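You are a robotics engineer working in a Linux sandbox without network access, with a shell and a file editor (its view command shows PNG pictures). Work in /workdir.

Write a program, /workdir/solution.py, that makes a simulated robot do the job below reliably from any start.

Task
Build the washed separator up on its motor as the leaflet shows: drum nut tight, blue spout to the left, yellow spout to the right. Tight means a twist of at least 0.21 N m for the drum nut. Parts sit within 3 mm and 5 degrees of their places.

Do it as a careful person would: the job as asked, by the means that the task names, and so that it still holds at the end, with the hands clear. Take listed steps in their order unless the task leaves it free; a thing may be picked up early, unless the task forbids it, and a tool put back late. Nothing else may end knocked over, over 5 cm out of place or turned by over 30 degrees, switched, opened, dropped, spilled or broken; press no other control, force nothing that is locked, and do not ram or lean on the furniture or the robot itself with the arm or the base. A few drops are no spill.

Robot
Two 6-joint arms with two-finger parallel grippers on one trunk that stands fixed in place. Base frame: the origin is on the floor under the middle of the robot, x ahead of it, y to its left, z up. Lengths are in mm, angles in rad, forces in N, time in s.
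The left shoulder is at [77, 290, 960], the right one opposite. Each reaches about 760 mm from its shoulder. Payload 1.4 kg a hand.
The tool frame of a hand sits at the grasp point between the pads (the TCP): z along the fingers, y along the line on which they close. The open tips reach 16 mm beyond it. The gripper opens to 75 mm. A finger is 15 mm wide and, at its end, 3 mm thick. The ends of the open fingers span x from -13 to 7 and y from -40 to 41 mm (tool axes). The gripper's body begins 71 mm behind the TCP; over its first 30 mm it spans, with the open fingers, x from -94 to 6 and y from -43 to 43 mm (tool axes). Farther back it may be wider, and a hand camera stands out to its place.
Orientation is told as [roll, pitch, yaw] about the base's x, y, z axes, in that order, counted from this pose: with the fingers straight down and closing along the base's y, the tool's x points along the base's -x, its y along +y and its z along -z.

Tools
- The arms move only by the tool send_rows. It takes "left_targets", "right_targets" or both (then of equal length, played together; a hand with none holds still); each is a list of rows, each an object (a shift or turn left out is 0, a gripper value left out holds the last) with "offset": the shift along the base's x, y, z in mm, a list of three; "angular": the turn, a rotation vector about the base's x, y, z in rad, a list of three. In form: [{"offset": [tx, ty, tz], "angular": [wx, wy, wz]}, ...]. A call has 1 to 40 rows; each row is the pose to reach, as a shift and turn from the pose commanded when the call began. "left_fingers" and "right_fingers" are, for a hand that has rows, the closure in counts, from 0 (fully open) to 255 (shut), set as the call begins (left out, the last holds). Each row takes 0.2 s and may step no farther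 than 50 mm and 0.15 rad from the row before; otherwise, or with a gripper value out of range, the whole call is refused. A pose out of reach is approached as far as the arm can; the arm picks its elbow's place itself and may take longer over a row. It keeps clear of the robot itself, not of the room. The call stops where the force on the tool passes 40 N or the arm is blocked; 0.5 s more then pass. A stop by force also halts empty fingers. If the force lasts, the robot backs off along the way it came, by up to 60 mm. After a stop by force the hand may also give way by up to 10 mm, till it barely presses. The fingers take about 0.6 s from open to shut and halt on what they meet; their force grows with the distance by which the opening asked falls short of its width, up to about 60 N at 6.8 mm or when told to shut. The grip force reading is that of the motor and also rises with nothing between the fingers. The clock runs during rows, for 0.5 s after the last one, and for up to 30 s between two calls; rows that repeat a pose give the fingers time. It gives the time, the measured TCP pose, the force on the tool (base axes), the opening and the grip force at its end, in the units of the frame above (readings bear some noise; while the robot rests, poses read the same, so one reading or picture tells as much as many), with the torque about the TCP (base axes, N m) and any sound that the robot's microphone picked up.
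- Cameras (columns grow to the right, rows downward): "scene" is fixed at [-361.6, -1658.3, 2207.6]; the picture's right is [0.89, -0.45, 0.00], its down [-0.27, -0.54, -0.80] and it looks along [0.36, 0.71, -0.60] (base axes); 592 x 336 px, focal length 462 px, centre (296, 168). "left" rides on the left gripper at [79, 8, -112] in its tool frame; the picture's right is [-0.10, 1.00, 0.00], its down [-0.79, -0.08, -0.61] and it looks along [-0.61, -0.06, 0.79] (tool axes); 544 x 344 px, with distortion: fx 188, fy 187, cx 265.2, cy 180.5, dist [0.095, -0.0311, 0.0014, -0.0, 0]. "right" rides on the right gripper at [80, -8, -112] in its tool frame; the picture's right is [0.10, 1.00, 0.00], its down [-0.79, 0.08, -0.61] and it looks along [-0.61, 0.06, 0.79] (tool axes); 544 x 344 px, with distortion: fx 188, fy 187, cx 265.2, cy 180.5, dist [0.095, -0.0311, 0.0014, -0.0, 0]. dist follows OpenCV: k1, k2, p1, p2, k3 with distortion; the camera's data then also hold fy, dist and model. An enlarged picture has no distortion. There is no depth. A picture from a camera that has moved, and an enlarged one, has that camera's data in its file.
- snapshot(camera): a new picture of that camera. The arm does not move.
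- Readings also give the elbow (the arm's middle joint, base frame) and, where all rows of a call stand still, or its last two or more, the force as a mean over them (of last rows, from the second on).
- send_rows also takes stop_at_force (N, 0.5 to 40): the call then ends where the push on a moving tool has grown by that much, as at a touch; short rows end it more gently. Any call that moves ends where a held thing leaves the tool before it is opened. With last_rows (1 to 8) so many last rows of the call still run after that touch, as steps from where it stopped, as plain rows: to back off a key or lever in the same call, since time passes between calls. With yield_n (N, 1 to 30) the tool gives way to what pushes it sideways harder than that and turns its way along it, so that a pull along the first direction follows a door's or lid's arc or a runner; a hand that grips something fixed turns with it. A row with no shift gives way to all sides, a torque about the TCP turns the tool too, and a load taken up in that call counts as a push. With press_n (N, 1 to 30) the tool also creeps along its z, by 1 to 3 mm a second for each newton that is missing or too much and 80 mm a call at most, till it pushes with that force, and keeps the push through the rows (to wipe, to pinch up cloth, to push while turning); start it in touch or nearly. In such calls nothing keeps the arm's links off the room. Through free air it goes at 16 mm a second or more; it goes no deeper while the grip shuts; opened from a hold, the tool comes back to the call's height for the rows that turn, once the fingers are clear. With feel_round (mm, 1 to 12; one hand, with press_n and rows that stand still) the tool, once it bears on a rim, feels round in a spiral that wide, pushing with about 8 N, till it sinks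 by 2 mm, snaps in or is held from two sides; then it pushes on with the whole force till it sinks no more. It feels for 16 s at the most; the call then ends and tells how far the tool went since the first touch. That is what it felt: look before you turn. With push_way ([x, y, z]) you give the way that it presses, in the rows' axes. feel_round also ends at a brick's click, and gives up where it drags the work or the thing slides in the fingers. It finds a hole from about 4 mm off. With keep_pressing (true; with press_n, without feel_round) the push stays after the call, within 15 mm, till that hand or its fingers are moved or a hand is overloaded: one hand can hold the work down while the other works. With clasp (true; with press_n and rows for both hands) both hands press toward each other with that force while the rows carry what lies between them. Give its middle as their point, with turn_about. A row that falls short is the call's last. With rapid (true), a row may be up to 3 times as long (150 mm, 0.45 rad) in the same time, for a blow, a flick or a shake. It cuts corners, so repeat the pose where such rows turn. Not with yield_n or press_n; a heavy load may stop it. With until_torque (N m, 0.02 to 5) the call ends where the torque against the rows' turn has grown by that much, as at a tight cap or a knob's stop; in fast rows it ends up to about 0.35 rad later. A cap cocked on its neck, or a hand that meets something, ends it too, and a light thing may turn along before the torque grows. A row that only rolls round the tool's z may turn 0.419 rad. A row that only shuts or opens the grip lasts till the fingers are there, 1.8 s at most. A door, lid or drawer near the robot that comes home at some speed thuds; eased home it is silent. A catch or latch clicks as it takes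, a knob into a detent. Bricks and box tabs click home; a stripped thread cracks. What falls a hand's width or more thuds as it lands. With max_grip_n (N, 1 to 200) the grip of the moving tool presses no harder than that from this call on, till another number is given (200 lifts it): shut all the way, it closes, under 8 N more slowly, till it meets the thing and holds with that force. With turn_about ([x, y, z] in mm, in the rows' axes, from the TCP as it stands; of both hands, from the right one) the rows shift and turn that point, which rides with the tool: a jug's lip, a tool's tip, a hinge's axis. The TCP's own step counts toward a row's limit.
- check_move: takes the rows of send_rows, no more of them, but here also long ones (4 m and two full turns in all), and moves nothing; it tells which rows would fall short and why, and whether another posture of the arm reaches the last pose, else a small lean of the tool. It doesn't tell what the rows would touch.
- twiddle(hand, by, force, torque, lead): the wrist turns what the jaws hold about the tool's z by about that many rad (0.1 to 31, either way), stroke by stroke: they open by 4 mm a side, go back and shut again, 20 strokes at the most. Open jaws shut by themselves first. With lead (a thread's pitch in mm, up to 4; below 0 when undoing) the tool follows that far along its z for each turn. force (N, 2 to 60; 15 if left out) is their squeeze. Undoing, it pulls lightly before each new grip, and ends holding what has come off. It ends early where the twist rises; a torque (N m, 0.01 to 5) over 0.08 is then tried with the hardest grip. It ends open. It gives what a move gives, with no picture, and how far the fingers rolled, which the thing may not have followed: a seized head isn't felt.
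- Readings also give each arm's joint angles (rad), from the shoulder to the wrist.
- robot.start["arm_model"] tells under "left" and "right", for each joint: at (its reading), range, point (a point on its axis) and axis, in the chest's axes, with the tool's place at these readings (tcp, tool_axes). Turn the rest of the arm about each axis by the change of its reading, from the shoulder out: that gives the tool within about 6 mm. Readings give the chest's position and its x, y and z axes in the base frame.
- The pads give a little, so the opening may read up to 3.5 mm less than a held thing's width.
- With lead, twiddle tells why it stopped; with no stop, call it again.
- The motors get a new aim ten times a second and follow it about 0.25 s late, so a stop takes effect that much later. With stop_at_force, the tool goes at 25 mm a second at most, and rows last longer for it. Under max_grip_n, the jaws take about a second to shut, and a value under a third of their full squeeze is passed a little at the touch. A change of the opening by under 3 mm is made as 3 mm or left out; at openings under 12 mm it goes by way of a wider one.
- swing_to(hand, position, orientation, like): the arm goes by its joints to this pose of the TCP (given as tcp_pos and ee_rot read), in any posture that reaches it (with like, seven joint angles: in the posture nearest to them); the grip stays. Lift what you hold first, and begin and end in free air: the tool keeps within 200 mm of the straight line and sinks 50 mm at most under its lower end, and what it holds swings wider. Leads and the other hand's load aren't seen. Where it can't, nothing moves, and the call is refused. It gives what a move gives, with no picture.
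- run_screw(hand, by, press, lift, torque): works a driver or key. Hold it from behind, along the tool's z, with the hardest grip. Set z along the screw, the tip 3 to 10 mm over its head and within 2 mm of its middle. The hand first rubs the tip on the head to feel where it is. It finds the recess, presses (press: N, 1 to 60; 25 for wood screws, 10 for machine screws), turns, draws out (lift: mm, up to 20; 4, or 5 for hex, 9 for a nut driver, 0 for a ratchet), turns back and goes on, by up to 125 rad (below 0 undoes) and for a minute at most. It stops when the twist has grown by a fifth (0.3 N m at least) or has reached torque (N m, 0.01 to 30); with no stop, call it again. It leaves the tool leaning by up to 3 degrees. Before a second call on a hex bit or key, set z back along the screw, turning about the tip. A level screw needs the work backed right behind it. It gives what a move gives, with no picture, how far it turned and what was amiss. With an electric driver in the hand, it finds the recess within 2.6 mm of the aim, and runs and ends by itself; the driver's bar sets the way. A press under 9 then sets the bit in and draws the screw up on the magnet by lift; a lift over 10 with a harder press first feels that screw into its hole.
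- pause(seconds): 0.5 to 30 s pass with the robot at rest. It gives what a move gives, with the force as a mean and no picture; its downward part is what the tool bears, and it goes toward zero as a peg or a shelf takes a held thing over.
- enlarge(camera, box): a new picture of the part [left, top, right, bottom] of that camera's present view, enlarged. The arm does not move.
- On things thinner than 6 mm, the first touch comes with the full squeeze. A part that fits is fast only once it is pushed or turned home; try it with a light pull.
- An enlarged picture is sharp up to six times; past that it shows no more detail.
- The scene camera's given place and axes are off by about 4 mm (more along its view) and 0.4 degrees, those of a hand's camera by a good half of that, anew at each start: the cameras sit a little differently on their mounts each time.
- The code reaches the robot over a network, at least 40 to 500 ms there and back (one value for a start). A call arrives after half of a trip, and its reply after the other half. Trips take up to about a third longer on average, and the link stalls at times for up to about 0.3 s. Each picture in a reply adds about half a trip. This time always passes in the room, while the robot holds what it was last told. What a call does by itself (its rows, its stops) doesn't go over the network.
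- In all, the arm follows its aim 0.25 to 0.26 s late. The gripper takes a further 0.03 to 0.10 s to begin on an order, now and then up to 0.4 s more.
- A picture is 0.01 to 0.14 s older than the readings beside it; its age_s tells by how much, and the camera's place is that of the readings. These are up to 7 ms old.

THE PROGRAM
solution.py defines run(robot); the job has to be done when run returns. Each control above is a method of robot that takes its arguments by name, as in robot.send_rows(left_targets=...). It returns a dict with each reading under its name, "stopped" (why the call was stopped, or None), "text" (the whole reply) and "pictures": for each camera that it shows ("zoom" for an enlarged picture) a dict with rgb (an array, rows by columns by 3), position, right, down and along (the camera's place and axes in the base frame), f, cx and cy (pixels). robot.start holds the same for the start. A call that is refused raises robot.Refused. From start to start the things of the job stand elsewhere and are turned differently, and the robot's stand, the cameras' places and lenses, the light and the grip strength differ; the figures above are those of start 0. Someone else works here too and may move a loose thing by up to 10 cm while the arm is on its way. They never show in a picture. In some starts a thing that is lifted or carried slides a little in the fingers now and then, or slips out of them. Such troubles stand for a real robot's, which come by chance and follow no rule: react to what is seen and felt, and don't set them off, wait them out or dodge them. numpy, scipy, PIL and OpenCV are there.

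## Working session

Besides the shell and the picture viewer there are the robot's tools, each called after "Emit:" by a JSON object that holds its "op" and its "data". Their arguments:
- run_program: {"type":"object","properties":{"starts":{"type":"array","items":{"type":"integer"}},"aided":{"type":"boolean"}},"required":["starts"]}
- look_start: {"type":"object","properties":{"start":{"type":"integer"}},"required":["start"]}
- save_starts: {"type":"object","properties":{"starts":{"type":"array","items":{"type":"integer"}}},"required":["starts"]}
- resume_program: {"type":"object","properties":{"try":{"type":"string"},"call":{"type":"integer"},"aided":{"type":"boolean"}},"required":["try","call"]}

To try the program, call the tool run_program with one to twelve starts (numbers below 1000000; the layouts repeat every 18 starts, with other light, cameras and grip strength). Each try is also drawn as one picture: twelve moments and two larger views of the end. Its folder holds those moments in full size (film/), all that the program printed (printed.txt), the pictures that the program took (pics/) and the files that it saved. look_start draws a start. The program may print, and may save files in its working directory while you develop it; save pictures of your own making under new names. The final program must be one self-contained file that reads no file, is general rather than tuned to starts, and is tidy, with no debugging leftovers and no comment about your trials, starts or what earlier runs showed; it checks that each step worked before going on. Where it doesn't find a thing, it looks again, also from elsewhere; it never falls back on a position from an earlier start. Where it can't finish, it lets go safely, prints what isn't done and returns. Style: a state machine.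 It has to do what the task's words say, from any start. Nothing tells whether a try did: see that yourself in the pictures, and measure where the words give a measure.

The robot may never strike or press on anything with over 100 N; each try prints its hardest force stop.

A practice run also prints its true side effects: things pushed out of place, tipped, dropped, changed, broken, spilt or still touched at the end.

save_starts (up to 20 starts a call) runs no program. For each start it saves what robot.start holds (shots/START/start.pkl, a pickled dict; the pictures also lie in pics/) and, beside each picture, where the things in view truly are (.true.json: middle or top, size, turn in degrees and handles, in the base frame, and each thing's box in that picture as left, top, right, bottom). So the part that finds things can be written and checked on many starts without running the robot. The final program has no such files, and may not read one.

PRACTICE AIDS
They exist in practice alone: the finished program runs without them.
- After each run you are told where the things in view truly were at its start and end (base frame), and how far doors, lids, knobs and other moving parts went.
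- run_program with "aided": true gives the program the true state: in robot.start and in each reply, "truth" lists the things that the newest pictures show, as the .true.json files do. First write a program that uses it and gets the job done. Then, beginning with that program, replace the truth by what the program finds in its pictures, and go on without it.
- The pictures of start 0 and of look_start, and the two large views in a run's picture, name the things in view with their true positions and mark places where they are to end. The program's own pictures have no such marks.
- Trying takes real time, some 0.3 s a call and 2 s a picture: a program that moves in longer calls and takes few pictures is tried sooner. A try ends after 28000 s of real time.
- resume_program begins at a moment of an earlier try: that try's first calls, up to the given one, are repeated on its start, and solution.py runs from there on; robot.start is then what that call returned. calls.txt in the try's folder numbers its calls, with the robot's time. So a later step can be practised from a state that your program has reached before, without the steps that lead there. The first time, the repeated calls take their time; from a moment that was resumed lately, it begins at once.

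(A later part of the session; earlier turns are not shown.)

```bash
cd /workdir && cat src/d_arm.py src/e_plan.py
```

```text
# ---------------------------------------------------------------- moving an arm

class Arm:
    """One arm with its gripper and camera; all poses are true ones, as far as they are known."""
    FRICTION_LAG = np.array([2.6, 5.0, 5.0, 4.0, 4.5, 4.0]) * 1e-3
    WIDEST = 75.0

    def __init__(self, robot, name, calibration):
        self.robot, self.name, self.calibration = robot, name, calibration
        self.foot = calibration.feet[name]
        self.lens = robot.start['pictures'][name]
        self.posture = Posture(self.read_joints(*read_pose(robot.start, name)), np.zeros(6))
        self.note(robot.start)
        self.commanded = self.posture.q
        self.lead = np.zeros(6)
        self.trim = np.zeros(6)

    def read_joints(self, pos, rot):
        return joints_for(pos - self.foot, rot)

    def set_posture(self, q):
        self.posture = Posture(q, np.clip(self.posture.slack + (q - self.posture.q) / 0.003, -1, 1))

    def note(self, reply):
        self.set_posture(self.read_joints(*read_pose(reply, self.name)))
        self.opening = reply[self.name + '_opening']
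        self.force = np.array(reply[self.name + '_contact_force'])
        self.moment = np.array(reply[self.name + '_moment'])

    def pose(self):
        return self.calibration.hand_pose(self.name, self.posture)

    def joints(self, pos, rot):
        return self.calibration.joints(self.name, pos, rot)

    def send(self, path, opening=None, **options):
        """Plays joint readings as rows. Returns why the call was stopped, or None."""
        start, start_rot, _, _ = chain(self.commanded)
        pos, rot, _, _ = chain(np.array(path))
        options[self.name + '_targets'] = [{'offset': (p - start).tolist(), 'angular': w.tolist()}
                                           for p, w in zip(pos, turn_vector(rot @ start_rot.T))]
        if opening is not None:
            options[self.name + '_fingers'] = int(round(255 * (1 - np.clip(opening / self.WIDEST, 0, 1))))
        reply = self.robot.send_rows(**options)
        self.note(reply)
        astray = reply['stopped'] or 'out of reach' in reply['text']
        self.commanded = np.array(path[-1])
        if astray:
            self.commanded, self.lead, self.trim = self.posture.q, np.zeros(6), np.zeros(6)
        return reply['stopped']

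    def aim(self):
        """The joint readings at which the arm is meant to be."""
        return self.commanded - self.lead - self.trim

    def rows_along(self, joints, speed):
        """Spaces rows along a dense joint path, easing in and out."""
        joints = np.vstack([self.aim(), joints])
        pos, rot, _, _ = chain(joints)
        cost = np.maximum.reduce([norm(np.diff(pos, axis=0)) / min(0.2 * speed, 42),
                                  norm(turn_vector(rot[1:] @ inverse(rot[:-1]))) / 0.115,
                                  abs(np.diff(joints, axis=0)).max(1) / 0.15])
        done = np.r_[0, np.cumsum(cost + 1e-9)]
        count = int(np.ceil(done[-1] + 0.9))
        pace = np.minimum(1, 0.55 * np.minimum(np.arange(count) + 1, count - np.arange(count)))
        marks = np.cumsum(pace) / pace.sum() * done[-1]
        return np.stack([np.interp(marks, done, column) for column in joints.T], 1)

    def follow(self, joints, speed=210, **options):
        """Moves through a dense path of joint readings, leading each joint by its friction."""
        rows = self.rows_along(joints, speed)
        steps = np.diff(np.vstack([self.aim(), rows]), axis=0)
        for first in range(0, len(rows), 39):
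            path = []
            for row, step in zip(rows[first:first + 39], steps[first:]):
                self.lead = np.clip(self.lead + 5 * step, -self.FRICTION_LAG, self.FRICTION_LAG)
                path.append(row + self.lead + self.trim)
            stopped = self.send(path + path[-1:], **options)
            if stopped:
                return stopped
        return None

    def trace(self, pos, rot, speed, **options):
        """Moves through a dense list of poses."""
        joints = self.joints(pos, rot)
        if joint_room(joints[-1]) < -0.02:
            raise Trouble('a pose is out of reach')
        return self.follow(joints, speed, **options)

    def move(self, pos, rot, speed=120, **options):
        """Moves in a straight line."""
        start, start_rot = self.calibration.hand_pose(self.name, Posture(self.aim()))
        twist = turn_vector(rot @ start_rot.T)
        t = np.linspace(0, 1, int(max(norm(pos - start) / 5, norm(twist) / 0.03)) + 2)[1:, None]
        return self.trace(start + t * (pos - start), turn(t * twist) @ start_rot, speed, **options)

    def settle(self, pos, tolerance):
        """Nudges the hand against its friction till the readings put it at the place (per axis)."""
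        for gain in (0.9, 0.7, 0.7, 0.7):
            now, rot = self.pose()
            miss = pos - now
            if norm(miss / tolerance) < 1:
                return
            nudge = self.joints(now + miss * min(gain, 8 / norm(miss)), rot) - self.joints(now, rot)
            self.trim = self.trim + nudge
            self.send([self.commanded + nudge] * 2)

    def circle(self, pos, rot, radius):
        """Feels once round a place, and back to it."""
        a = np.linspace(0, 3 * np.pi, 60)
        r = radius * np.minimum(1, np.minimum(a, a[::-1]) / (np.pi / 2))
        self.trace(pos + np.c_[r * np.cos(a), r * np.sin(a), 0 * a], rot, 3.5 * radius)

    def grip(self, opening, force=None):
        options = {} if force is None else {'max_grip_n': force}
        return self.send([self.commanded], opening, **options)

    def look(self, points=None):
        """A picture: the whole view, or an enlargement round the given points."""
        if points is not None:
            pixels = View(self.lens, *self.calibration.camera_pose(self.name, self.posture)).project(points)
        for _ in range(3):
            if points is None:
                picture = self.robot.snapshot(camera=self.name)['pictures'][self.name]
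            else:
                picture = enlarge(self.robot, self.name, pixels, self.lens['rgb'].shape)
            eye, axes = camera_place(picture)
            mount_eye, mount_axes = self.calibration.mounts[self.name]
            rot = axes @ mount_axes.T
            before = self.pose()[0]
            self.set_posture(self.read_joints(eye - rot @ mount_eye, rot))
            if norm(self.pose()[0] - before) < 1.5:
                break
        view = View(picture, *self.calibration.camera_pose(self.name, self.posture))
        view.posture, view.hand = self.posture, self.name
        pos, rot = self.pose()
        solids = [np.array(PALM)] + mirrored(FINGER_TIP, self.opening) + mirrored(FINGER_ROOT, self.opening)
        view.hide([pos + solid @ rot.T for solid in solids], int(view.focal[0] / 110) + 1)
        return view

    def refresh(self, view):
        """Puts a view's camera where the calibration now has it."""
        view.eye, view.axes = self.calibration.camera_pose(self.name, view.posture)
        return view


def sight_fingers(arm):
    """Finds the open fingertips against something pale, to learn how the camera sits on the hand."""
    pos, rot = arm.pose()
    tips = np.array([point for point, in mirrored([FINGER_POINT], arm.opening)])
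    view = arm.look(pos + (tips[:, None] + grid([9, 9, 9], 9)).reshape(-1, 3) @ rot.T)
    pos, rot = arm.pose()
    grey = np.log(view.image.mean(2) + 20)
    shifts = grid([3.5, 3.5, 0], 0.1)[:, :2] / view.pixel_size(pos)
    found = []
    for tip, solid in zip(tips, mirrored(FINGER_TIP, arm.opening)):
        corners = cv2.convexHull(view.project(pos + solid @ rot.T).astype(np.float32))[:, 0]
        point = view.project(pos + rot @ tip)
        sides = np.roll(corners, -1, 0) - corners
        line = np.vstack([corner + np.arange(0, 1, 1.5 / norm(side))[:, None] * side
                          for corner, side in zip(corners, sides)])
        line = line[norm(line - point) < 11 / view.pixel_size(pos)]
        outward = unit(line - point - 8 / view.pixel_size(pos) * unit(corners.mean(0) - point))
        step = (view.at(grey, line + 2 * outward + shifts[:, None])
                - view.at(grey, line - 2 * outward + shifts[:, None])).mean(1)
        if step.max() > 0.15:
            found.append((tip, (point + shifts[step.argmax()] - view.centre) / view.focal))
    _, axes = arm.calibration.mount(arm.name)
    for tip, ray in found:
        seen = axes.T @ rot.T @ view.axes @ np.r_[ray, 1]
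        arm.calibration.tips[arm.name].append((tip, seen[:2] / seen[2]))
    return len(found)


def read_pose(reply, hand):
    return np.array(reply[hand + '_tcp_pos'], float), Rotation.from_euler('xyz', reply[hand + '_ee_rot']).as_matrix()


def enlarge(robot, camera, pixels, shape):
    """An enlarged picture round these pixels of the camera's whole view."""
    size = np.array(shape[1::-1], float)
    low, high = np.clip(pixels.min(0), 0, size), np.clip(pixels.max(0), 0, size)
    half = size / 2 * np.clip(((high - low) / size).max(), 1 / 5.5, 0.95)
    middle = np.clip((low + high) / 2, half, size - half)
    box = np.rint(np.r_[middle - half, middle + half]).astype(int).tolist()
    return robot.enlarge(camera=camera, box=box)['pictures']['zoom']


def make_arms(robot):
    feet, mounts = {}, {}
    for hand in HANDS:
        points = robot.start['arm_model'][hand]['point']
        feet[hand] = np.array(robot.start['chest position']) + [points[0][0], points[0][1], points[1][2]]
        pos, rot = read_pose(robot.start, hand)
        eye, axes = camera_place(robot.start['pictures'][hand])
        mounts[hand] = rot.T @ (eye - pos), rot.T @ axes
    calibration = Calibration(feet, mounts)
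    return calibration, {hand: Arm(robot, hand, calibration) for hand in HANDS}


def frame_points(body, margin):
    """Points round a body, to aim a picture by."""
    a = np.linspace(0, 2 * np.pi, 12, endpoint=False)
    rims = body.shape.rims
    ring = np.c_[np.cos(a), np.sin(a), 0 * a]
    return body.pos + np.vstack([ring * (r + margin) + (z + side * margin / 2) * UP
                                 for r, z in rims[:, :2] for side in (1, -1)]) @ body.rot.T


# ---------------------------------------------------------------- the things on the table, and ways among them

# Spheres that cover the robot: x, y, z in hand axes and radius. A finger's count from its pad.
FINGER_SPHERES = np.array([(-4.5, 1.5, -14, 2), (4, 1.5, -14, 2), (-4.5, 2, -6, 2.5), (9, 2, -6, 2.5),
                           (-3.5, 3, 5, 3.5), (17, 2.5, 5, 3.5), (-2, 5, 18, 5), (24, 4, 18, 5), (2, 9, 35, 9),
                           (34, 7, 35, 8), (6, 13, 54, 13), (44, 10, 54, 12), (20, 12, 72, 14), (70, 10, 72, 14)])
BODY_SPHERES = np.array([(x, y, 86, 20) for x in (12, 45, 78) for y in (-26, 0, 26)]
                        + [(x, y, 78, 8) for x in (2, 30, 58, 86) for y in (-36, 36)]
                        + [(44, 0, 122, 38), (44, 0, 165, 42), (-10, 0, 130, 16), (-45, 0, 130, 16), (-88, 0, 124, 32)])
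TIP_SPHERES = 6


def carried(spheres, pos, rot):
    """Spheres (x, y, z, radius) of a frame at these poses."""
    points = pos[..., None, :] + spheres[:, :3] @ inverse(rot)
    return np.concatenate([points, np.broadcast_to(spheres[:, 3:], points.shape[:-1] + (1,))], -1)


def arm_spheres(arm, q, opening, load=()):
    """Spheres round the arm at these joint readings: the fingers' tips first, the load last."""
    fingers = np.stack([(FINGER_SPHERES + [0, opening / 2, 0, 0]) * [1, side, 1, 1] for side in (1, -1)], 1)
    pos, rot = arm.calibration.hand_pose(arm.name, Posture(q))
    _, _, (_, shoulder, elbow, cuff, wrist, _), _ = chain(q)
    links = np.stack([(wrist + cuff) / 2, (shoulder + elbow) / 2]
                     + [cuff + t * (elbow - cuff) for t in np.linspace(0, 1, 5)], -2) + arm.foot
    return np.concatenate([carried(np.vstack([fingers.reshape(-1, 4), BODY_SPHERES]), pos, rot),
                           np.concatenate([links, np.full(links.shape[:-1] + (1,), 48)], -1),
                           carried(np.reshape(load, (-1, 4)), pos, rot)], -2)


class Part:
    """One of the things to be built in. Its body is None while its place is not known."""

    def __init__(self, kind, seat):
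        self.kind, self.seat = kind, seat
        self.body = self.landmark = self.hold = None
        self.height = kind.rest
        self.placed = False

    def spheres(self):
        """Spheres along its outline, in its own frame."""
        shape = self.kind.shape
        corners = cv2.approxPolyDP(shape.profile.astype(np.float32), 2, True)[:, 0]
        rings = [np.c_[r * np.cos(a), r * np.sin(a), z + 0 * a, 1 + 0 * a] for r, z in corners
                 for a in [np.linspace(0, 2 * np.pi, int(r / 3) + 4, endpoint=False)]]
        return np.vstack(rings + ([TUBE] if self.kind.tube else []))


class Scene:
    """All that is known to stand on the table."""
    PEDESTAL = Shape([(0, -70), (90, -70), (90, 60), (0, 60)])

    def __init__(self, calibration, arms):
        self.calibration, self.arms = calibration, arms
        self.motor = Part(MOTOR, 0)
        self.parts = [Part(kind, kind.seat + DISC_PITCH * (kind is DISC) * LEAFLET[:k].count(DISC))
                      for k, kind in enumerate(LEAFLET)]
        self.supports = []
        self.rails = np.zeros((0, 4))
        self.unknown_height = 125.0

    def bodies(self, but=None):
        return [part.body for part in [self.motor] + self.parts if part.body is not None and part is not but]

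    def gaps(self, arm, spheres, but=None, own=None):
        """How far each sphere is from everything else, the other arm included."""
        points = spheres[..., :3]
        gap = np.minimum(points[..., 2] - self.calibration.table - self.unknown_height, Shape.BORDER + spheres[..., 3])
        low, high = points.reshape(-1, 3).min(0), points.reshape(-1, 3).max(0)
        pedestals = [Body(self.PEDESTAL, other.foot) for other in self.arms.values()]
        for body in self.bodies(but) + self.supports + pedestals:
            middle = body.point((body.shape.top + body.shape.bottom) / 2)
            extent = np.array([body.shape.radius] * 2 + [(body.shape.top - body.shape.bottom) / 2]) + Shape.BORDER
            if (middle + extent > low).all() and (middle - extent < high).all():
                near = (abs(points - middle) < extent).all(-1) & (spheres[..., 3] < Shape.BORDER)
                if body is own:
                    near[..., :2 * TIP_SPHERES] = False
                gap[near] = np.minimum(gap[near], body.shape.distance(body.local(points[near])))
        groups = [self.rails] + [arm_spheres(other, other.posture.q, other.opening)[2 * TIP_SPHERES:] + [0, 0, 0, 15]
                                 for other in self.arms.values() if other is not arm]
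        groups += [carried(TUBE, part.body.pos, part.body.rot) for part in self.parts
                   if part.kind.tube and part.body is not None and part is not but]
        for group in groups:
            if len(group):
                reach = group[:, 3].max() + 70
                near = ((points > group[:, :3].min(0) - reach) & (points < group[:, :3].max(0) + reach)).all(-1)
                apart = cdist(points[near], group[:, :3]) - group[:, 3]
                gap[near] = np.minimum(gap[near], apart.min(1))
        return gap - spheres[..., 3]

    def pose_costs(self, arm, pos, rot, opening, but=None, own=None):
        """What speaks against each pose: little room for the joints or round the hand."""
        q = arm.joints(pos, rot)
        room = joint_room(q)
        costs = np.full(room.shape, np.inf)
        k = room > 0.03
        if k.any():
            spheres = arm_spheres(arm, q[k], opening)
            tips = np.arange(spheres.shape[1]) < 2 * TIP_SPHERES
            gap = self.gaps(arm, spheres, but, own)
            ease = np.where(tips, gap / 3, (gap - 2) / np.clip(1.3 * spheres[..., 3], 6, 22)).min(1)
            costs[k] = np.where(ease > 0, 2 * np.maximum(0, 1 - ease) ** 2 + 2 * np.maximum(0, 1 - room[k] / 0.3) ** 2,
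                                np.inf)
        return costs

    def route(self, arm, goal, opening, part=None):
        """A dense joint path to the goal that keeps clear of things, with the part that is held."""
        load = () if part is None else carried(part.spheres(), *part.hold)
        nodes = [arm.aim(), goal]
        for q in list(nodes):
            pos, rot = self.calibration.hand_pose(arm.name, Posture(q))
            inward = unit((arm.foot - pos) * FLAT)
            for rise, back in ((35, 0), (70, 0), (70, 60), (110, 0), (110, 70), (160, 0), (160, 80), (160, 160),
                               (220, 0), (220, 100), (220, 200), (290, 100), (290, 220)):
                tilts = turn(np.outer([0, 0.15, 0.3, 0.45], np.cross(UP, inward))) @ rot
                options = arm.joints(pos + rise * UP + back * inward, tilts)
                nodes += list(options[joint_room(options) > 0.05][:1])
        nodes = np.array(nodes)

        def gaps(path):
            return self.gaps(arm, arm_spheres(arm, path, opening, load))

        def stretch(i, j):
            count = int(max(lengths[i, j] / 9, 3))
            return np.linspace(nodes[i], nodes[j], count)

        places = np.stack([chain(nodes)[0], chain(nodes)[2][4]], 1)
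        lengths = np.maximum(norm(places[:, None] - places).max(-1), 150 * abs(nodes[:, None] - nodes).max(-1))
        at_ends = gaps(nodes[:2]).min(-1)
        for margin in (22, 14, 8):
            costs, checked = lengths + 25, set()
            while True:
                total, before = dijkstra(costs, indices=0, return_predecessors=True)
                if not np.isfinite(total[1]):
                    break
                way = [1]
                while way[0] != 0:
                    way.insert(0, before[way[0]])
                legs = list(zip(way, way[1:]))
                for leg in [leg for leg in legs if leg not in checked]:
                    path = stretch(*leg)
                    from_ends = norm(chain(path)[0][:, None] - places[:2, 0])
                    wanted = np.minimum(margin, (at_ends - 2.5 + 0.012 * margin * from_ends).min(1))
                    checked.add(leg)
                    if (gaps(path).min(-1) < wanted).any():
                        costs[leg] = np.inf
                        break
                else:
                    return np.vstack([stretch(*leg) for leg in legs])
        raise Trouble('there is no clear way')


class Plan:
    """How a part goes from where it is to a goal: by which arm, held how, turned which way."""
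    PITCHES = np.arange(0, 1.1, 0.07)
    YAWS = np.linspace(-np.pi, np.pi, 48, endpoint=False)
    STAND_OFF = (45.0, 6.0)
    HOVER = 12.0

    def __init__(self, scene, part, goal):
        self.scene, self.part = scene, part
        self.sides = np.array([1, -1] if part.kind.grip.offset else [0])
        take = self.costs(part.body, [part.kind.lift], self.STAND_OFF[0])
        rise = part.kind.clear + self.HOVER - part.seat - part.kind.drop
        put = self.costs(goal, [0.35 * rise, rise], 15, part.kind.drop)
        best = self.join(take, put)
        self.goal, self.final = goal, True
        if best[0] > 5:
            detour = min(self.detours(take, put), key=lambda way: way[0], default=(np.inf,))
            if detour[0] + 3 < best[0]:
                _, best, self.goal = detour
                self.final = False
        if not np.isfinite(best[0]):
            raise Trouble('no grip on the %s is in reach' % part.kind.name)
        self.cost, hand, side, pitch, take_yaw, put_yaw = best
        self.arm, self.side = scene.arms[HANDS[hand]], self.sides[side]
        self.take_rot = attitude(self.yaw(part.body) + self.YAWS[take_yaw], self.PITCHES[pitch])
        self.put_rot = attitude(self.yaw(self.goal) + self.YAWS[put_yaw], self.PITCHES[pitch])

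    def retreat(self):
        """How far the open hand rises from the part till it is over everything there."""
        kind = self.part.kind
        return max(kind.depth() + 15, self.final * (kind.clear + 10 - self.part.seat - kind.drop - kind.grip.height))

    def yaw(self, body):
        return bearing(body.rot[:, 0]) if self.part.kind.tube else 0.0

    def costs(self, body, lifts, above, drop=0.0, bare=False):
        """The costs of having the hand on the part there, by hand, side, pitch and yaw from the part's."""
        scene, part, grip = self.scene, self.part, self.part.kind.grip
        yaws = self.yaw(body) + self.YAWS
        rot = attitude(yaws[None], self.PITCHES[:, None])
        pos = grip.hand_place(body.pos, rot, self.sides[:, None, None, None]) + drop * UP
        rot = np.broadcast_to(rot, pos.shape + (3,))
        kept, part.body = part.body, None if bare else body
        table = []
        for arm in scene.arms.values():
            aside = wrap(yaws - bearing(body.pos - arm.foot))
            costs = np.broadcast_to(np.where(abs(aside) < 1.7, 0.4 * aside ** 2 + 1.2 * self.PITCHES[:, None], np.inf),
                                    pos.shape[:-1]).copy()
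            worst = np.zeros(costs.shape)
            stations = [(pos + lift * UP, grip.width, part) for lift in lifts]
            stations += [(pos + lift * UP, grip.opening, None) for lift in (0, part.kind.depth() + above)]
            for place, opening, but in stations:
                k = np.isfinite(costs + worst)
                if k.any():
                    worst[k] = np.maximum(worst[k], scene.pose_costs(arm, place[k], rot[k], opening, but, part.body))
            table.append(costs + worst)
        part.body = kept
        return np.array(table)

    def join(self, take, put):
        """The cheapest pairing: cost, hand, side, pitch, and the yaws for taking and putting."""
        if self.part.kind.tube:
            total = take + put
            k = np.unravel_index(total.argmin(), total.shape)
            return total[k], *k, k[-1]
        total = take.min(-1) + put.min(-1)
        k = np.unravel_index(total.argmin(), total.shape)
        return total[k], *k, take[k].argmin(), put[k].argmin()

    def detours(self, take, put):
        """Ways by a free spot of the table, where the part changes hands or is gripped anew."""
        scene, part = self.scene, self.part
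        spots = scene.area[scene.area[:, 0] < scene.motor.body.pos[0] - 20]
        spots = np.c_[spots, np.full(len(spots), scene.calibration.table)]
        outline = part.spheres()
        ring = outline[:len(outline) - len(TUBE) * bool(part.kind.tube)]
        anyone = scene.arms[HANDS[0]]

        def room(spheres, pos, rot):
            raised = carried(spheres, pos, rot)
            kept, scene.unknown_height = scene.unknown_height, -100.0
            gaps = scene.gaps(anyone, raised, part).min(-1)
            scene.unknown_height = kept
            return gaps

        free = room(ring, spots, LEVEL)
        merit = np.where(free > 14, np.minimum(free, 35) - 0.05 * norm(spots - scene.motor.body.pos), -np.inf)
        for k in peaks(spots, merit, 55, 12):
            there = self.costs(Body(part.kind.shape, spots[k]), [40], self.STAND_OFF[0], bare=True)
            for n in range(0, len(self.YAWS), 2) if part.kind.tube else [0]:
                rot = about(2, n * 2 * np.pi / len(self.YAWS))
                if part.kind.tube and room(TUBE, spots[k], rot) < 14:
                    continue
                turned = np.roll(there, -n, -1)
                first = self.join(take, turned)
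                yield first[0] + 1.3 * self.join(turned, put)[0], first, Body(part.kind.shape, spots[k], rot)


class Strokes:
    """The drum spins freely: where one hand holds its cover, and the arc in which the other turns the nut."""
    STEP = 0.07
    WAY_IN = np.array([(0, 0, 0), (0, 0, 22), (-25, 0, 50)])

    def __init__(self, scene, cover, nut):
        self.scene, self.cover, self.nut = scene, cover, nut
        arms = list(scene.arms.values())
        best = max((way for pair in (arms, arms[::-1]) for way in self.ways(*pair)), key=lambda way: way[0], default=None)
        if best is None:
            raise Trouble('there is no room to hold the drum and turn the nut')
        self.merit, self.holder, self.turner, self.hold_yaw, self.hold_pitch, self.pitch, self.start, self.end = best

    def holder_pose(self, stage, yaw=None, pitch=None):
        yaw, pitch = (self.hold_yaw, self.hold_pitch) if yaw is None else (yaw, pitch)
        rot = attitude(yaw, pitch)
        return DRUM_GRIP.hand_place(self.cover.body.pos, rot, 0) + about(2, yaw) @ self.WAY_IN[stage], rot

    def ways(self, holder, turner):
        scene, foot = self.scene, self.cover.body.point(COVER.shape.top)
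        hold_yaws, hold_pitches = (a.ravel() for a in np.meshgrid(
            bearing(foot - holder.foot) + np.arange(-1.2, 1.21, 0.12), np.arange(0.7, 1.5, 0.08)))
        poses = [self.holder_pose(stage, hold_yaws, hold_pitches) for stage in range(len(self.WAY_IN))]
        hold_costs = np.max([scene.pose_costs(holder, *pose, Arm.WIDEST, self.cover) for pose in poses], 0)
        yaws = bearing(foot - turner.foot) + np.arange(1.6, -1.61, -self.STEP)
        pitches = np.arange(0.14, 0.8, 0.07)
        rot = attitude(yaws[None], pitches[:, None])
        pos = NUT.grip.hand_place(foot, rot, 0)
        free = np.all([scene.pose_costs(turner, pos + rise * UP, rot, NUT.grip.opening, self.nut) < 1.7
                       for rise in (8, 30)], 0)
        if not free.any():
            return
        own = arm_spheres(turner, turner.joints(pos[free], rot[free]), NUT.grip.opening)
        for k in np.flatnonzero(hold_costs < 1.7):
            other = arm_spheres(holder, holder.joints(poses[0][0][k], poses[0][1][k]), DRUM_GRIP.width)
            apart = (cdist(own[..., :3].reshape(-1, 3), other[:, :3]) - other[:, 3]).min(1).reshape(len(own), -1)
            clear = free.copy()
            clear[free] = (apart - own[..., 3]).min(1) > 16
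            for pitch, row in zip(pitches, clear):
                for first, last in np.flatnonzero(np.diff(np.r_[0, row, 0])).reshape(-1, 2):
                    arc = min(yaws[first] - yaws[last - 1], 2.0)
                    if arc > 0.4:
                        yield (np.log(arc) - 0.35 * hold_costs[k] - 0.5 * pitch, holder, turner, hold_yaws[k],
                               hold_pitches[k], pitch, yaws[first], yaws[first] - arc)
```

```bash
cd /workdir && cat src/f_find.py; cat dev.py lib.py rs.py lg.sh
```

```text
# ---------------------------------------------------------------- looking for things

class Eyes:
    """Finds and measures things with the hands' cameras, and learns the arms' errors from them."""
    # Where to look over the table from: bearing (toward the other arm), reach, height and pitch.
    POSTS = ((0.5, 390, 1010, 0.25), (0.6, 270, 990, -0.05), (-0.35, 270, 990, -0.05), (-0.4, 400, 1010, 0.3),
             (0.05, 430, 990, 0.3), (0.95, 360, 1000, 0.15), (-0.85, 350, 1000, 0.15))
    REST = (-0.6, 300, 1030, 0.3)
    SURE = 0.72

    def __init__(self, scene):
        self.scene, self.calibration, self.arms = scene, scene.calibration, scene.arms
        self.motor_views = []
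        self.support_marks = []

    def travel(self, arm, pos, rot, opening=None, part=None):
        """Takes the hand to a pose by a clear way, with the other arm at rest."""
        for other in self.arms.values():
            if other is not arm:
                self.rest(other)
        self.go(arm, arm.joints(pos, rot), opening, part)

    def go(self, arm, goal, opening=None, part=None):
        if joint_room(goal) < 0:
            raise Trouble('a pose is out of reach')
        for _ in range(3):
            early = opening is not None and all(self.scene.gaps(arm, arm_spheres(arm, arm.posture.q, width)).min() > 10
                                                for width in np.linspace(arm.opening, opening, 4))
            path = self.scene.route(arm, goal, max(arm.opening, opening if early else 0), part)
            stopped = arm.follow(path, opening=opening if early else None)
            if not stopped or norm(chain(goal)[0] - chain(arm.posture.q)[0]) < 6:
                return arm.grip(opening) if opening is not None and not early else None
            if part is not None and arm.opening < part.kind.grip.width - 5:
                break
        raise Trouble('the arm was stopped: %s' % stopped)

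    def post_pose(self, arm, post):
        heading, reach, height, pitch = post
        yaw = -np.sign(arm.foot[1]) * heading
        pos = arm.foot * FLAT + about(2, yaw) @ [reach, 0, height]
        options = attitude(yaw, pitch + np.arange(0, 0.6, 0.04))
        return pos, options[np.argmax(joint_room(arm.joints(pos, options)) > 0.08)]

    def rest(self, arm):
        pos, rot = self.post_pose(arm, self.REST)
        if norm(arm.pose()[0] - pos) > 60:
            self.go(arm, arm.joints(pos, rot))

    def overlook(self, arm, post):
        self.travel(arm, *self.post_pose(arm, post), opening=Arm.WIDEST)
        return arm.look()

    def face(self, arm, point, distance, yaw=0.0, pitch=0.2, above=0.25, opening=None):
        """Brings the camera this far from the point, as near to the wanted attitude as there is room for."""
        yaws, pitches, distances = (a.ravel() for a in np.meshgrid(
            np.arange(-1.2, 1.21, 0.15), np.arange(-0.2, 1.01, 0.1), distance + np.array([0, 35, 80, 140, 220])))
        rot = attitude(bearing(point - arm.foot) + yaws, pitches)
        eye = self.calibration.mount(arm.name)[0]
        sight = about(1, above) @ unit([0, 0, -16] - eye)
        pos = point - distances[:, None] * (rot @ sight) - rot @ eye
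        costs = (self.scene.pose_costs(arm, pos, rot, opening or arm.opening) + 2 * (yaws - yaw) ** 2
                 + 3 * (pitches - pitch) ** 2 + (distances - distance) / 100)
        if not np.isfinite(costs.min()):
            raise Trouble('there is no place to look from')
        self.travel(arm, pos[costs.argmin()], rot[costs.argmin()], opening)

    def examine(self, arm, guess, leeway, but=None):
        """An enlarged picture of a body, with room for a spout's tube, and the fit to it."""
        points = frame_points(guess, 5 + 2 * leeway[0])
        if but is not None and but.kind.tube:
            points = np.vstack([points, guess.pos + grid([125, 125, 0], 125)[1::2]])
        view = arm.look(points)
        return view, match(view, guess, leeway, self.scene.bodies(but))

    def learn(self):
        """Solves the calibration anew and moves the known things with it."""
        self.calibration.solve()
        scene = self.scene
        for part in [scene.motor] + scene.parts:
            if part.placed:
                part.body.pos = scene.motor.body.point(part.seat)
            elif part.body is not None:
                part.body.pos = self.calibration.place(part.landmark, part.height)
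        for body, (landmark, height) in zip(scene.supports, self.support_marks):
            body.pos = self.calibration.place(landmark, height)

    def orient(self, arm):
        """Sights the spouts, which stand out by their colour, while the camera may still be many degrees off."""
        spouts = [part for part in self.scene.parts if part.kind.tube]
        places = grid([330, 700, 0], 7) + [470, 0, self.calibration.table]
        for post in self.POSTS:
            view = self.overlook(arm, post)
            pos, rot = arm.pose()
            eye, axes, found = view.eye, view.axes, []
            for error in np.array([0, -4, 4, -8, 8, -12, 12]) * DEG:
                tilt = turn(error * rot[:, 1])
                view.eye, view.axes = pos + tilt @ (eye - pos), tilt @ axes
                for part in spouts:
                    for _, place in seek(view, part.kind.shape, places, 1):
                        fit = match(view, Body(part.kind.shape, place), (5, 5, 12, 0.05))
                        found.append((fit.support * min(fit.count, 120), part,
                                      Body(fit.shape, eye + (fit.pos - view.eye) @ tilt, tilt.T @ fit.rot)))
            for _, part, guess in sorted(found, key=lambda entry: -entry[0])[:2]:
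                close, fit = self.examine(arm, guess, (3, 3, 8, 0.03))
                if fit.support > 0.85 and fit.count > 150:
                    self.calibration.add(arm.name, close, fit, self.calibration.new_landmark(fit.pos), 0)
                    self.calibration.solve(4)
                    return self.learn()
        raise Trouble('no spout is to be seen')

    def study_motor(self, arm):
        """Sights the motor from several sides, and the fingertips against it."""
        motor = self.scene.motor
        for distance, yaw, pitch in ((300, 0.6, 0.25), (280, 0, 0.7), (290, -0.6, 0.35)):
            self.face(arm, motor.body.point(60), distance, yaw, pitch, 0.3)
            view, fit = self.examine(arm, motor.body, (8, 8, 6, 0.02), motor)
            if fit.support > self.SURE:
                self.calibration.add(arm.name, view, fit, motor.landmark, 0)
                self.motor_views.append((view, fit))
                self.learn()
        for yaw in (0, 0.4, -0.4):
            self.face(arm, motor.body.point(90), 230, yaw, 0.3, 0, opening=36)
            if sight_fingers(arm) == 2:
                break
        self.learn()

    def read_motor_turn(self):
        angles = np.arange(-30, 30.1, 0.25) * DEG
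        scores = sum(lug_scores(view, fit, angles) for view, fit in self.motor_views)
        self.scene.motor.body.rot = about(2, angles[np.argmax(scores)])

    def places_for(self, kind, height):
        """Where on the table a part of this kind may be, given what is known to stand there."""
        places = grid([330, 800, 0], np.clip(kind.shape.radius / 7, 3, 6)) + [470, 0, self.calibration.table + height]
        places = places[np.min([norm((places - arm.foot) * FLAT) for arm in self.arms.values()], 0) < 740]
        for body in self.scene.bodies():
            places = places[norm((places - body.pos) * FLAT) > 0.8 * (min(body.shape.radius, 60) + kind.shape.radius)]
        return places

    def recognise(self, arm, view, parts, heights=None):
        """Seeks the parts in a whole view, and takes a closer look at what seems to be one."""
        for kind in dict.fromkeys(part.kind for part in parts):
            missing = [part for part in parts if part.kind is kind and part.body is None]
            arm.refresh(view)
            found = []
            for height in (heights or [kind.rest]) if missing else ():
                for _, place in seek(view, kind.shape, self.places_for(kind, height), len(missing) + 3):
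                    fit = Fit(view, Body(kind.shape, place), (4, 4, 3, 0.015), self.scene.bodies(), 2.5)
                    if fit.support > 0.45 and view.sees(frame_points(fit, 0)).mean() > 0.65:
                        found.append((fit, height))
            found.sort(key=lambda entry: -entry[0].support * entry[0].colour)
            misses = 0
            for rough, height in found:
                if missing and misses < 2 and all(
                        norm((rough.pos - body.pos) * FLAT) > kind.shape.radius for body in self.scene.bodies()):
                    if self.confirm(arm, missing[0], Body(kind.shape, rough.pos), height):
                        missing.pop(0)
                    else:
                        misses += 1

    def confirm(self, arm, part, guess, height):
        kind = part.kind
        view, fit = self.examine(arm, guess, (3, 3, 4, 0.015), part)
        if fit.support < self.SURE or fit.colour < 0.45 or abs(fit.measured.pos[2] - self.calibration.table - height) > 18:
            return False
        heading = tube_bearing(view, Body(kind.shape, fit.pos), self.scene.bodies(part)) if kind.tube else 0
        if heading is None:
            return False
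        part.body, part.height = Body(kind.shape, fit.pos, about(2, heading)), height
        part.landmark = self.calibration.new_landmark(fit.pos)
        self.calibration.add(arm.name, view, fit, part.landmark, height)
        if height == kind.rest and kind in SUPPORTS and self.scene.unknown_height:
            self.scene.supports.append(Body(SUPPORTS[kind], fit.pos))
            self.support_marks.append((part.landmark, height))
        self.learn()
        return True

    def sweep(self, parts, heights=None):
        """Looks over the table from one post after another till the parts are found."""
        for posts in (self.POSTS[:2], self.POSTS[2:4], self.POSTS[4:]):
            for hand in reversed(HANDS):
                for post in posts:
                    if any(part.body is None for part in parts):
                        self.recognise(self.arms[hand], self.overlook(self.arms[hand], post), parts, heights)

    def survey(self):
        """Finds the motor and, as far as they are to be seen, all parts."""
        scene = self.scene
        for arm in self.arms.values():
            self.orient(arm)
        self.sweep([scene.motor])
        if scene.motor.body is None:
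            raise Trouble('the motor is not to be seen')
        for hand in reversed(HANDS):
            self.study_motor(self.arms[hand])
        self.read_motor_turn()
        self.sweep(sorted(scene.parts, key=lambda part: (part.kind.shape.colour in ('pale', 'black', 'brass'),
                                                         -part.kind.shape.radius)))
        self.lay_out()

    def lay_out(self):
        """Works out the rack's rails and the stretch of the table that things have stood on."""
        scene = self.scene
        scene.unknown_height = 0.0
        pegs = np.array([body.pos[:2] for body in scene.supports if body.shape is not STAND]).reshape(-1, 2)
        steps = (pegs[:, None] - pegs).reshape(-1, 2)
        steps = steps[(norm(steps) > 70) & (norm(steps) < 105)]
        heading = np.angle(np.exp(4j * bearing(steps)).sum()) / 4
        for body in scene.supports:
            if body.shape is BOARD:
                scene.rails = carried(RAILS, body.pos, about(2, heading))
        places = grid([330, 800, 0], 20)[:, :2] + [470, 0]
        scene.area = places[Delaunay([body.pos[:2] for body in scene.bodies()]).find_simplex(places) >= 0]
# development harness: logs calls, fits and states of a try
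exec(open('/workdir/lib.py').read())
import traceback,shutil
T0=time.time(); LIMIT=1500
class Overtime(Exception): pass
LOG=None; VIEWS=[]; R=None
def log(*a):
    print(f'[{R.n} {R.t:.0f}s]',*a,file=LOG,flush=True)
class Spy:
    def __init__(s,robot,n=0): s.r=robot; s.n=n; s.t=0; s.start=robot.start; s.Refused=robot.Refused; s.truth=robot.start.get('truth'); s.seen={}
    def __getattr__(s,name):
        f=getattr(s.r,name)
        def call(**k):
            if time.time()-T0>LIMIT: raise Overtime()
            r=f(**k); s.n+=1; s.t=r.get('time',s.t)
            if r.get('truth'): s.truth=r['truth']
            if name not in('snapshot','enlarge'):
                h='left' if 'left_targets' in k or k.get('hand')=='left' else 'right'
                o={a:b for a,b in k.items() if 'targets' not in a}
                extra=[l for l in r['text'].split('\n') if not l.startswith(('time','left','right','chest'))]
                log('   ',name,h[0],len(k.get(h+'_targets',[])),o or '','->',r[h+'_tcp_pos'],'F',r[h+'_contact_force'],'M',r[h+'_moment'],'open',r[h+'_opening'],r[h+'_gripper_force'],('STOP '+r['stopped']) if r['stopped'] else '',' '.join(extra)[:300] if not s.truth else ' '.join(e for e in extra if 'truth' not in e[:8])[:300])
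            return r
        return call
def flush():
    if VIEWS:
        n,v,fits=VIEWS.pop()
        im=draw(v,[f for f,_,_,_ in fits][-4:],others=(),label=f'{n} '+' '.join(f'{sname(f.shape)} {f.support:.2f}' for f,_,_,_ in fits[-3:]))
        cv2.imwrite(f'v/{n:04d}.jpg',im,[1,88]); dump((v,fits),f'v/{n:04d}.pkl')
def setup(robot,n=0):
    global LOG,R
    LOG=open('log.txt','w'); R=Spy(robot,n); os.makedirs('v',exist_ok=True); os.makedirs('s',exist_ok=True)
    look,mt=Arm.look,sol.match
    def look2(self,points=None):
        flush(); v=look(self,points); VIEWS.append((R.n,v,[])); return v
    def match2(view,guess,leeway,others=()):
        f=mt(view,guess,leeway,others)
        if VIEWS and VIEWS[-1][1] is view: VIEWS[-1][2].append((f,Body(guess.shape,guess.pos,guess.rot),leeway,[Body(o.shape,o.pos,o.rot) for o in others]))
        log('  fit',sname(f.shape) if isinstance(f.shape,Shape) else 'STACK',f'sup {f.support:.2f} col {f.colour:.2f} n {f.count:.0f} at',f.pos.round(1),'d',(f.pos-guess.pos).round(1),'tilt',np.degrees(f.rot[:2,2]).round(1),'sd',np.sqrt(np.diag(f.covariance))[:3].round(2))
        return f
    Arm.look=look2; sol.match=match2; sol.log=log
    return R
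NAMES={'blue spout':'skim milk spout','yellow spout':'cream spout'}
def true_foot(T,kind,near):
    c=[t for t in T if t['name']==NAMES.get(kind.name,kind.name)]
    if not c: return None,None
    t=min(c,key=lambda t:norm(np.array(t['centre'][:2])-near[:2])); p=np.array(t['centre'][:2]+[t['foot_top_z'][0]])
    if kind.tube: p=p-39.2*np.array([np.cos(t['yaw']*DEG),np.sin(t['yaw']*DEG),0])
    return p,t
def truth_line(job):
    p=job.part
    if p is None or not R.truth: return ''
    near=job.held().pos if p.hold else (p.body.pos if p.body is not None else job.scene.motor.body.pos)
    c=[t for t in R.truth if t['name']==NAMES.get(p.kind.name,p.kind.name)]
    if not c: return ''
    t=min(c,key=lambda t:norm(np.array(t['centre'])-near-UP*(p.kind.shape.top/2+2)))
    return f"believed {near.round(1)} true {t['centre']} z{t['foot_top_z']} tilt {t['tilt']} yaw {t['yaw']}"
def start_job(robot):
    if robot.start.get('time',1)>0:
        import json; st=os.getcwd().split('_start')[-1].split('_')[0]; f=json.load(open('/workdir/resume.json'))[st]
        r=setup(robot,int(os.path.basename(f)[:4])); job=undump(f,r); log('resumed',f)
        for p,q in zip(job.scene.parts,Scene(None,None).parts): p.seat=q.seat
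    else:
        r=setup(robot); job=Job(r)
    return r,job
def drive(r,job,until=lambda j:False):
    try:
        while job.state and not until(job):
            log('==',job.state,job.part.kind.name if job.part else '',truth_line(job))
            was=job.state; job.step()
            if was=='choose' and job.state=='approach':
                pl=job.plan; f=lambda r:(round(bearing(r[:,1])/DEG-90),round(lean(r)/DEG))
                log('plan',job.part.kind.name,pl.arm.name,pl.side,f(pl.take_rot),f(pl.put_rot),round(pl.cost,1),'' if pl.final else f'VIA {pl.goal.pos}')
            mv=job.eyes.motor_views; job.eyes.motor_views=[]
            dump(job,f's/{r.n:04d}_{job.state}_{job.part.kind.name.split()[-1] if job.part else 0}.pkl',r); job.eyes.motor_views=mv
    except Exception: traceback.print_exc(file=sys.stdout)
    flush(); print('ended in',job.state,job.part.kind.name if job.part else '',r.n,'calls')
import os; os.environ['OMP_NUM_THREADS']='1'; os.environ['OPENBLAS_NUM_THREADS']='1'
import glob,pickle,sys,time,types
sol=types.ModuleType('sol'); sys.modules['sol']=sol
for _f in sorted(glob.glob(globals().get('SRC','/workdir/src')+'/[a-y]*.py')): exec(compile(open(_f).read(),_f,'exec'),sol.__dict__)
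globals().update({k:v for k,v in sol.__dict__.items() if not k.startswith('__')})
cv2.setNumThreads(1)
np.set_printoptions(precision=2,suppress=True,linewidth=200)
def draw(view,bodies,sc=1,others=(),label=''):
    im=(255*(view.rgb[:,:,::-1]/255.)**0.75).astype(np.uint8)
    e=cv2.morphologyEx(view.hidden,cv2.MORPH_GRADIENT,np.ones((2,2),np.uint8))>0; im[e]=(255,120,0)
    if sc!=1: im=cv2.resize(im,None,fx=sc,fy=sc,interpolation=cv2.INTER_CUBIC)
    for k,b in enumerate(bodies):
        rows=visible_edges(view,b,[o for o in list(bodies)+list(others) if o is not b],7)
        for u,v in (view.project(b.pos+rows[:,:3]@b.rot.T)+.5)*sc-.5:
            if abs(u)<3000 and abs(v)<3000: cv2.circle(im,(int(u*16),int(v*16)),12,[(0,255,0),(255,0,255),(0,255,255)][k%3],-1,cv2.LINE_AA,4)
    cv2.putText(im,label,(3,im.shape[0]-6),0,.45,(0,255,255),1)
    return im
def tile(ims,cols,out='/workdir/v/a.png',sc=1):
    H=max(i.shape[0] for i in ims);W=max(i.shape[1] for i in ims);M=np.zeros(((len(ims)+cols-1)//cols*H,cols*W,3),np.uint8)
    for k,i in enumerate(ims): M[k//cols*H:k//cols*H+i.shape[0],k%cols*W:k%cols*W+i.shape[1]]=i
    cv2.imwrite(out,M if sc==1 else cv2.resize(M,None,fx=sc,fy=sc,interpolation=cv2.INTER_AREA))
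NAMED={k:v for k,v in sol.__dict__.items() if isinstance(v,(Kind,Shape))}
NAMED.update({k+'.shape':v.shape for k,v in list(NAMED.items()) if isinstance(v,Kind)}); NAMED['PEDESTAL']=Scene.PEDESTAL
IDS={id(v):k for k,v in NAMED.items()}
def _vstate(self): return {k:v for k,v in self.__dict__.items() if k not in('image','maps')}
def _vset(self,d): self.__dict__.update(d); self.maps={}; self.image=cv2.GaussianBlur(self.rgb.astype(np.float32),(0,0),0.7)
View.__getstate__=_vstate; View.__setstate__=_vset
import gzip
def dump(obj,path,robot=None):
    class P(pickle.Pickler):
        def persistent_id(s,o): return 'robot' if o is robot and o is not None else IDS.get(id(o))
    with gzip.open(path,'wb',compresslevel=1) as f: P(f).dump(obj)
def undump(path,robot=None):
    class U(pickle.Unpickler):
        def persistent_load(s,k): return robot if k=='robot' else NAMED[k]
    return U(gzip.open(path,'rb')).load()
def sname(shape): return IDS.get(id(shape),'?').split('.')[0]
Stack.hides=lambda s,p,e: np.zeros(len(p),bool)
# python3 rs.py 011_start4 0123 [state]: choose the pickle for a resume
import sys,json,glob,os
d=json.load(open('/workdir/resume.json')) if os.path.exists('/workdir/resume.json') else {}
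f=sorted(glob.glob(f'/workdir/runs/{sys.argv[1]}/s/{int(sys.argv[2]):04d}_{sys.argv[3] if len(sys.argv)>3 else ""}*'),key=os.path.getmtime)[0]
d[sys.argv[1].split('_start')[-1].split('_')[0]]=f; json.dump(d,open('/workdir/resume.json','w')); print(f)
#!/bin/bash
# lg.sh run from to
awk -v a=${2:-0} -v b=${3:-99999} '{n=substr($1,2)+0} n>=a&&n<=b' runs/$1/log.txt | sed 's/send_rows //; s/    */ /g; s/, /,/g; s/ M \[[^]]*\]//; s/_fingers//; s/  */ /g' | cut -c1-${W:-190}
```

```bash
cd /workdir && cat src/g_job.py
```

```text
# ---------------------------------------------------------------- the job

class Job:
    """The state machine. Each state is a method that returns the name of the next one."""
    MOST_TROUBLES = 8
    MOST_STEPS = 400
    steps = 0

    def __init__(self, robot):
        self.robot = robot
        self.calibration, self.arms = make_arms(robot)
        self.scene = Scene(self.calibration, self.arms)
        self.eyes = Eyes(self.scene)
        self.state = 'survey'
        self.part = self.plan = self.arm = self.goal = None
        self.troubles = 0

    def step(self):
        self.steps += 1
        if self.steps == self.MOST_STEPS:
            self.state = 'give_up'
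        try:
            self.state = getattr(self, self.state)()
        except (Trouble, self.robot.Refused) as trouble:
            print('Trouble in state %s: %s' % (self.state, trouble))
            self.troubles += 1
            self.state = 'recover' if self.troubles < self.MOST_TROUBLES else 'give_up'

    # ------------------------------------------------------------ helpers

    def seat_of(self, part):
        motor = self.scene.motor.body
        return Body(part.kind.shape, motor.point(part.seat), motor.rot @ about(2, part.kind.tube or 0))

    def held(self):
        """Where the part in the hand is now."""
        pos, rot = self.arm.pose()
        return Body(self.part.kind.shape, pos + rot @ self.part.hold[0], rot @ self.part.hold[1])

    def note_hold(self, body):
        pos, rot = self.arm.pose()
        self.part.hold = rot.T @ (body.pos - pos), rot.T @ body.rot

    def hand_for(self, lift, rot):
        """The hand's pose, near this attitude, that holds the part upright so high over its goal."""
        offset, turned = self.part.hold
        rot = swing(rot @ turned[:, 2], UP) @ rot
        if self.part.kind.tube:
            rot = about(2, bearing(self.goal.rot[:, 0]) - bearing(rot @ turned[:, 0])) @ rot
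        return self.goal.pos + lift * UP - rot @ offset, rot

    def fit_stack(self, view, others):
        bodies = [self.scene.motor.body] + [part.body for part in self.scene.parts if part.placed]
        return match(view, Body(Stack(bodies), bodies[0].pos), (2, 2, 2, 0.006), others)

    def check_hold(self):
        if abs(self.arm.opening - self.part.kind.grip.width + 1) > 3.5:
            raise Trouble('the %s is not in the hand' % self.part.kind.name)

    # ------------------------------------------------------------ states

    def survey(self):
        self.eyes.survey()
        return 'choose'

    def choose(self):
        self.eyes.learn()
        self.part = next((part for part in self.scene.parts if not part.placed), None)
        if self.part is None:
            return 'finish'
        if self.part.body is None:
            return 'search'
        self.plan = Plan(self.scene, self.part, self.seat_of(self.part))
        self.arm, self.goal = self.plan.arm, self.plan.goal
        return 'approach'

    def search(self):
        self.eyes.sweep([self.part])
        if self.part.body is None:
            raise Trouble('the %s is not to be seen' % self.part.kind.name)
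        return 'choose'

    def approach(self):
        """Comes down over the part in stages, and makes sure at each that it is still there."""
        arm, part, kind, rot = self.arm, self.part, self.part.kind, self.plan.take_rot
        for stage, above in enumerate(Plan.STAND_OFF):
            pos = kind.grip.hand_place(part.body.pos, rot, self.plan.side) + (kind.depth() + above) * UP
            if stage:
                arm.move(pos, rot, 90)
            else:
                self.eyes.travel(arm, pos, rot, kind.grip.opening)
            view, fit = self.eyes.examine(arm, part.body, (2, 2, 1.5, 0.015) if stage else (5, 5, 2.5, 0.02), part)
            if fit.support < 0.6:
                part.body = None
                raise Trouble('the %s is not where it was' % kind.name)
            if not stage and norm(fit.pos - part.body.pos) < 8:
                self.calibration.add(arm.name, view, fit, part.landmark, part.height)
            part.body.pos = fit.pos
        return 'grasp'

    def grasp(self):
        arm, part, kind, rot = self.arm, self.part, self.part.kind, self.plan.take_rot
        pos = kind.grip.hand_place(part.body.pos, rot, self.plan.side)
        if arm.move(pos, rot, 40):
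            raise Trouble('the hand met something on its way to the %s' % kind.name)
        arm.settle(pos, (1.5, 1.5, 1.2))
        arm.grip(0, kind.grip.force)
        self.check_hold()
        self.note_hold(part.body)
        part.body = part.landmark = None
        arm.move(pos + kind.lift * UP, rot, 50)
        self.check_hold()
        return 'carry'

    def carry(self):
        kind = self.part.kind
        lift = kind.clear + Plan.HOVER - self.part.seat if self.plan.final else 35
        self.eyes.travel(self.arm, *self.hand_for(lift, self.plan.put_rot), part=self.part)
        self.check_hold()
        return 'align'

    def align(self):
        """Measures, in one picture, how the part sits in the hand and where its seat is."""
        arm, part, kind = self.arm, self.part, self.part.kind
        base = next(other for other in [self.scene.motor] + self.scene.parts if other.kind is kind.onto)
        view = arm.look(np.vstack([frame_points(self.held(), 10), frame_points(base.body, 6)]))
        fit = match(view, self.held(), (2.5, 2.5, 2.5, 0.06))
        if fit.support < 0.5:
            raise Trouble('the %s is not to be seen in the hand' % kind.name)
        self.note_hold(fit)
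        if self.plan.final:
            stack = self.fit_stack(view, [fit])
            if stack.support < 0.55:
                raise Trouble('the separator does not look as it should')
            self.goal.pos = stack.point(kind.mouth) + (part.seat - kind.mouth) * UP
        return 'insert'

    def insert(self):
        arm, part, kind = self.arm, self.part, self.part.kind
        rot = self.hand_for(0, self.plan.put_rot)[1]
        top = kind.clear - part.seat if self.plan.final else 20
        mouth = kind.mouth - part.seat if self.plan.final else 4
        for lift in (top, mouth + 6):
            pos, rot = self.hand_for(lift, rot)
            arm.move(pos, rot, 60)
            arm.settle(pos, (2.5, 2.5, 3) if lift == top else (1, 1, 2.5))
        log('   at mouth', arm.pose()[0] - pos)
        if kind is NUT and self.plan.final:
            pos, rot = self.hand_for(mouth - 6, rot)
            arm.move(pos, rot, 20)
            arm.circle(pos, rot, 2.5)
            log('   nut on', arm.pose()[0] - pos, self.held().pos)
            return 'screw'
        for lift in sorted({max(mouth - 8, kind.drop - 2), kind.drop - 2}, reverse=True):
            pos, rot = self.hand_for(lift, rot)
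            arm.move(pos, rot, 30)
            log('   inserted', lift, arm.pose()[0] - pos)
            for radius in (2.5, 4.5, 7, 9):
                if (arm.pose()[0] - pos)[2] > 4.5:
                    arm.circle(pos, rot, radius)
                    log('   felt', lift, arm.pose()[0] - pos)
            if (arm.pose()[0] - pos)[2] > 4.5:
                raise Trouble('the %s does not go home' % kind.name)
        return 'release'

    def release(self):
        arm, part, kind = self.arm, self.part, self.part.kind
        arm.grip(kind.grip.opening)
        part.hold = None
        pos, rot = arm.pose()
        arm.move(pos + self.plan.retreat() * UP, rot, 60)
        part.body = self.goal
        return 'check'

    def check(self):
        arm, part = self.arm, self.part
        motor = self.scene.motor
        view = arm.look(np.vstack([frame_points(part.body, 10), frame_points(Body(MOTOR.shape, part.body.pos - 106 * UP), 5)[:24]]))
        fit = match(view, part.body, (2, 2, 2, 0.03), self.scene.bodies(part))
        if fit.support < 0.5:
            raise Trouble('the %s is not in its place' % part.kind.name)
        if self.plan.final:
            stack = self.fit_stack(view, [fit])
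            log('   sits', fit.pos - stack.point(part.seat), lean(fit.rot) / DEG)
            part.body, part.placed = self.seat_of(part), True
        else:
            part.body.pos, part.height = fit.pos, 0
            part.landmark = self.calibration.new_landmark(fit.pos)
        return 'choose'

    def recover(self):
        return None

    def stroke_range(self, foot, pitches):
        """The pitch, and the yaws from and to, of the best clockwise stroke round the nut."""
        yaws = np.arange(1.1, -1.11, -0.05) + bearing(foot - self.arm.foot)
        best = (-np.inf,)
        for pitch in pitches:
            rot = attitude(yaws, pitch)
            costs = self.scene.pose_costs(self.arm, NUT.grip.hand_place(foot, rot, 0), rot, NUT.grip.opening, self.part)
            ends = np.flatnonzero(np.diff(np.r_[0, costs < 1.6, 0])).reshape(-1, 2)
            for first, last in ends:
                best = max(best, (yaws[first] - yaws[last - 1] - 1.5 * pitch, pitch, yaws[first], yaws[last - 1]))
        if len(best) == 1:
            raise Trouble('there is no room to turn the nut')
        return best[1:]

    def swing_round(self, foot, pitch, start, end, speed, **options):
        rot = attitude(np.linspace(start, end, 50), pitch)
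        return self.arm.trace(NUT.grip.hand_place(foot, rot, 0), rot, speed, **options)

    def screw(self):
        arm, part = self.arm, self.part
        if part.hold is not None:
            arm.grip(NUT.grip.opening)
            part.body, part.hold = Body(NUT.shape, self.goal.pos + (NUT.mouth - 2 - part.seat) * UP), None
        pitch, start, end = self.stroke_range(part.body.pos, Plan.PITCHES)
        rot = attitude(start, pitch)
        now = bearing(arm.pose()[1][:, 1]) - np.pi / 2
        self.swing_round(part.body.pos + 14 * UP, pitch, now, start, 200)
        view, fit = self.eyes.examine(arm, part.body, (1.5, 1.5, 2, 0.02), part)
        if fit.support > 0.5:
            part.body.pos = fit.pos
        log('   nut', (fit.pos - self.goal.pos), [t['yaw'] for t in self.robot.truth if t['name'] in ('drum base', 'drum cover')], pitch, start, end)
        pos = NUT.grip.hand_place(part.body.pos, rot, 0)
        arm.move(pos, rot, 40)
        arm.settle(pos, (1.5, 1.5, 1.5))
        arm.grip(0, 30)
        stopped = self.swing_round(part.body.pos - 2 * UP, pitch, start, end, 200, until_torque=0.4)
        log('   stroke', stopped, arm.moment)
        arm.grip(NUT.grip.opening)
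        pos, rot = arm.pose()
        arm.move(pos + 14 * UP, rot, 60)
        self.strokes = getattr(self, 'strokes', 0) + 1
        return 'screw' if self.strokes < 3 else None

    def finish(self):
        for arm in self.arms.values():
            self.eyes.rest(arm)
        return None
```

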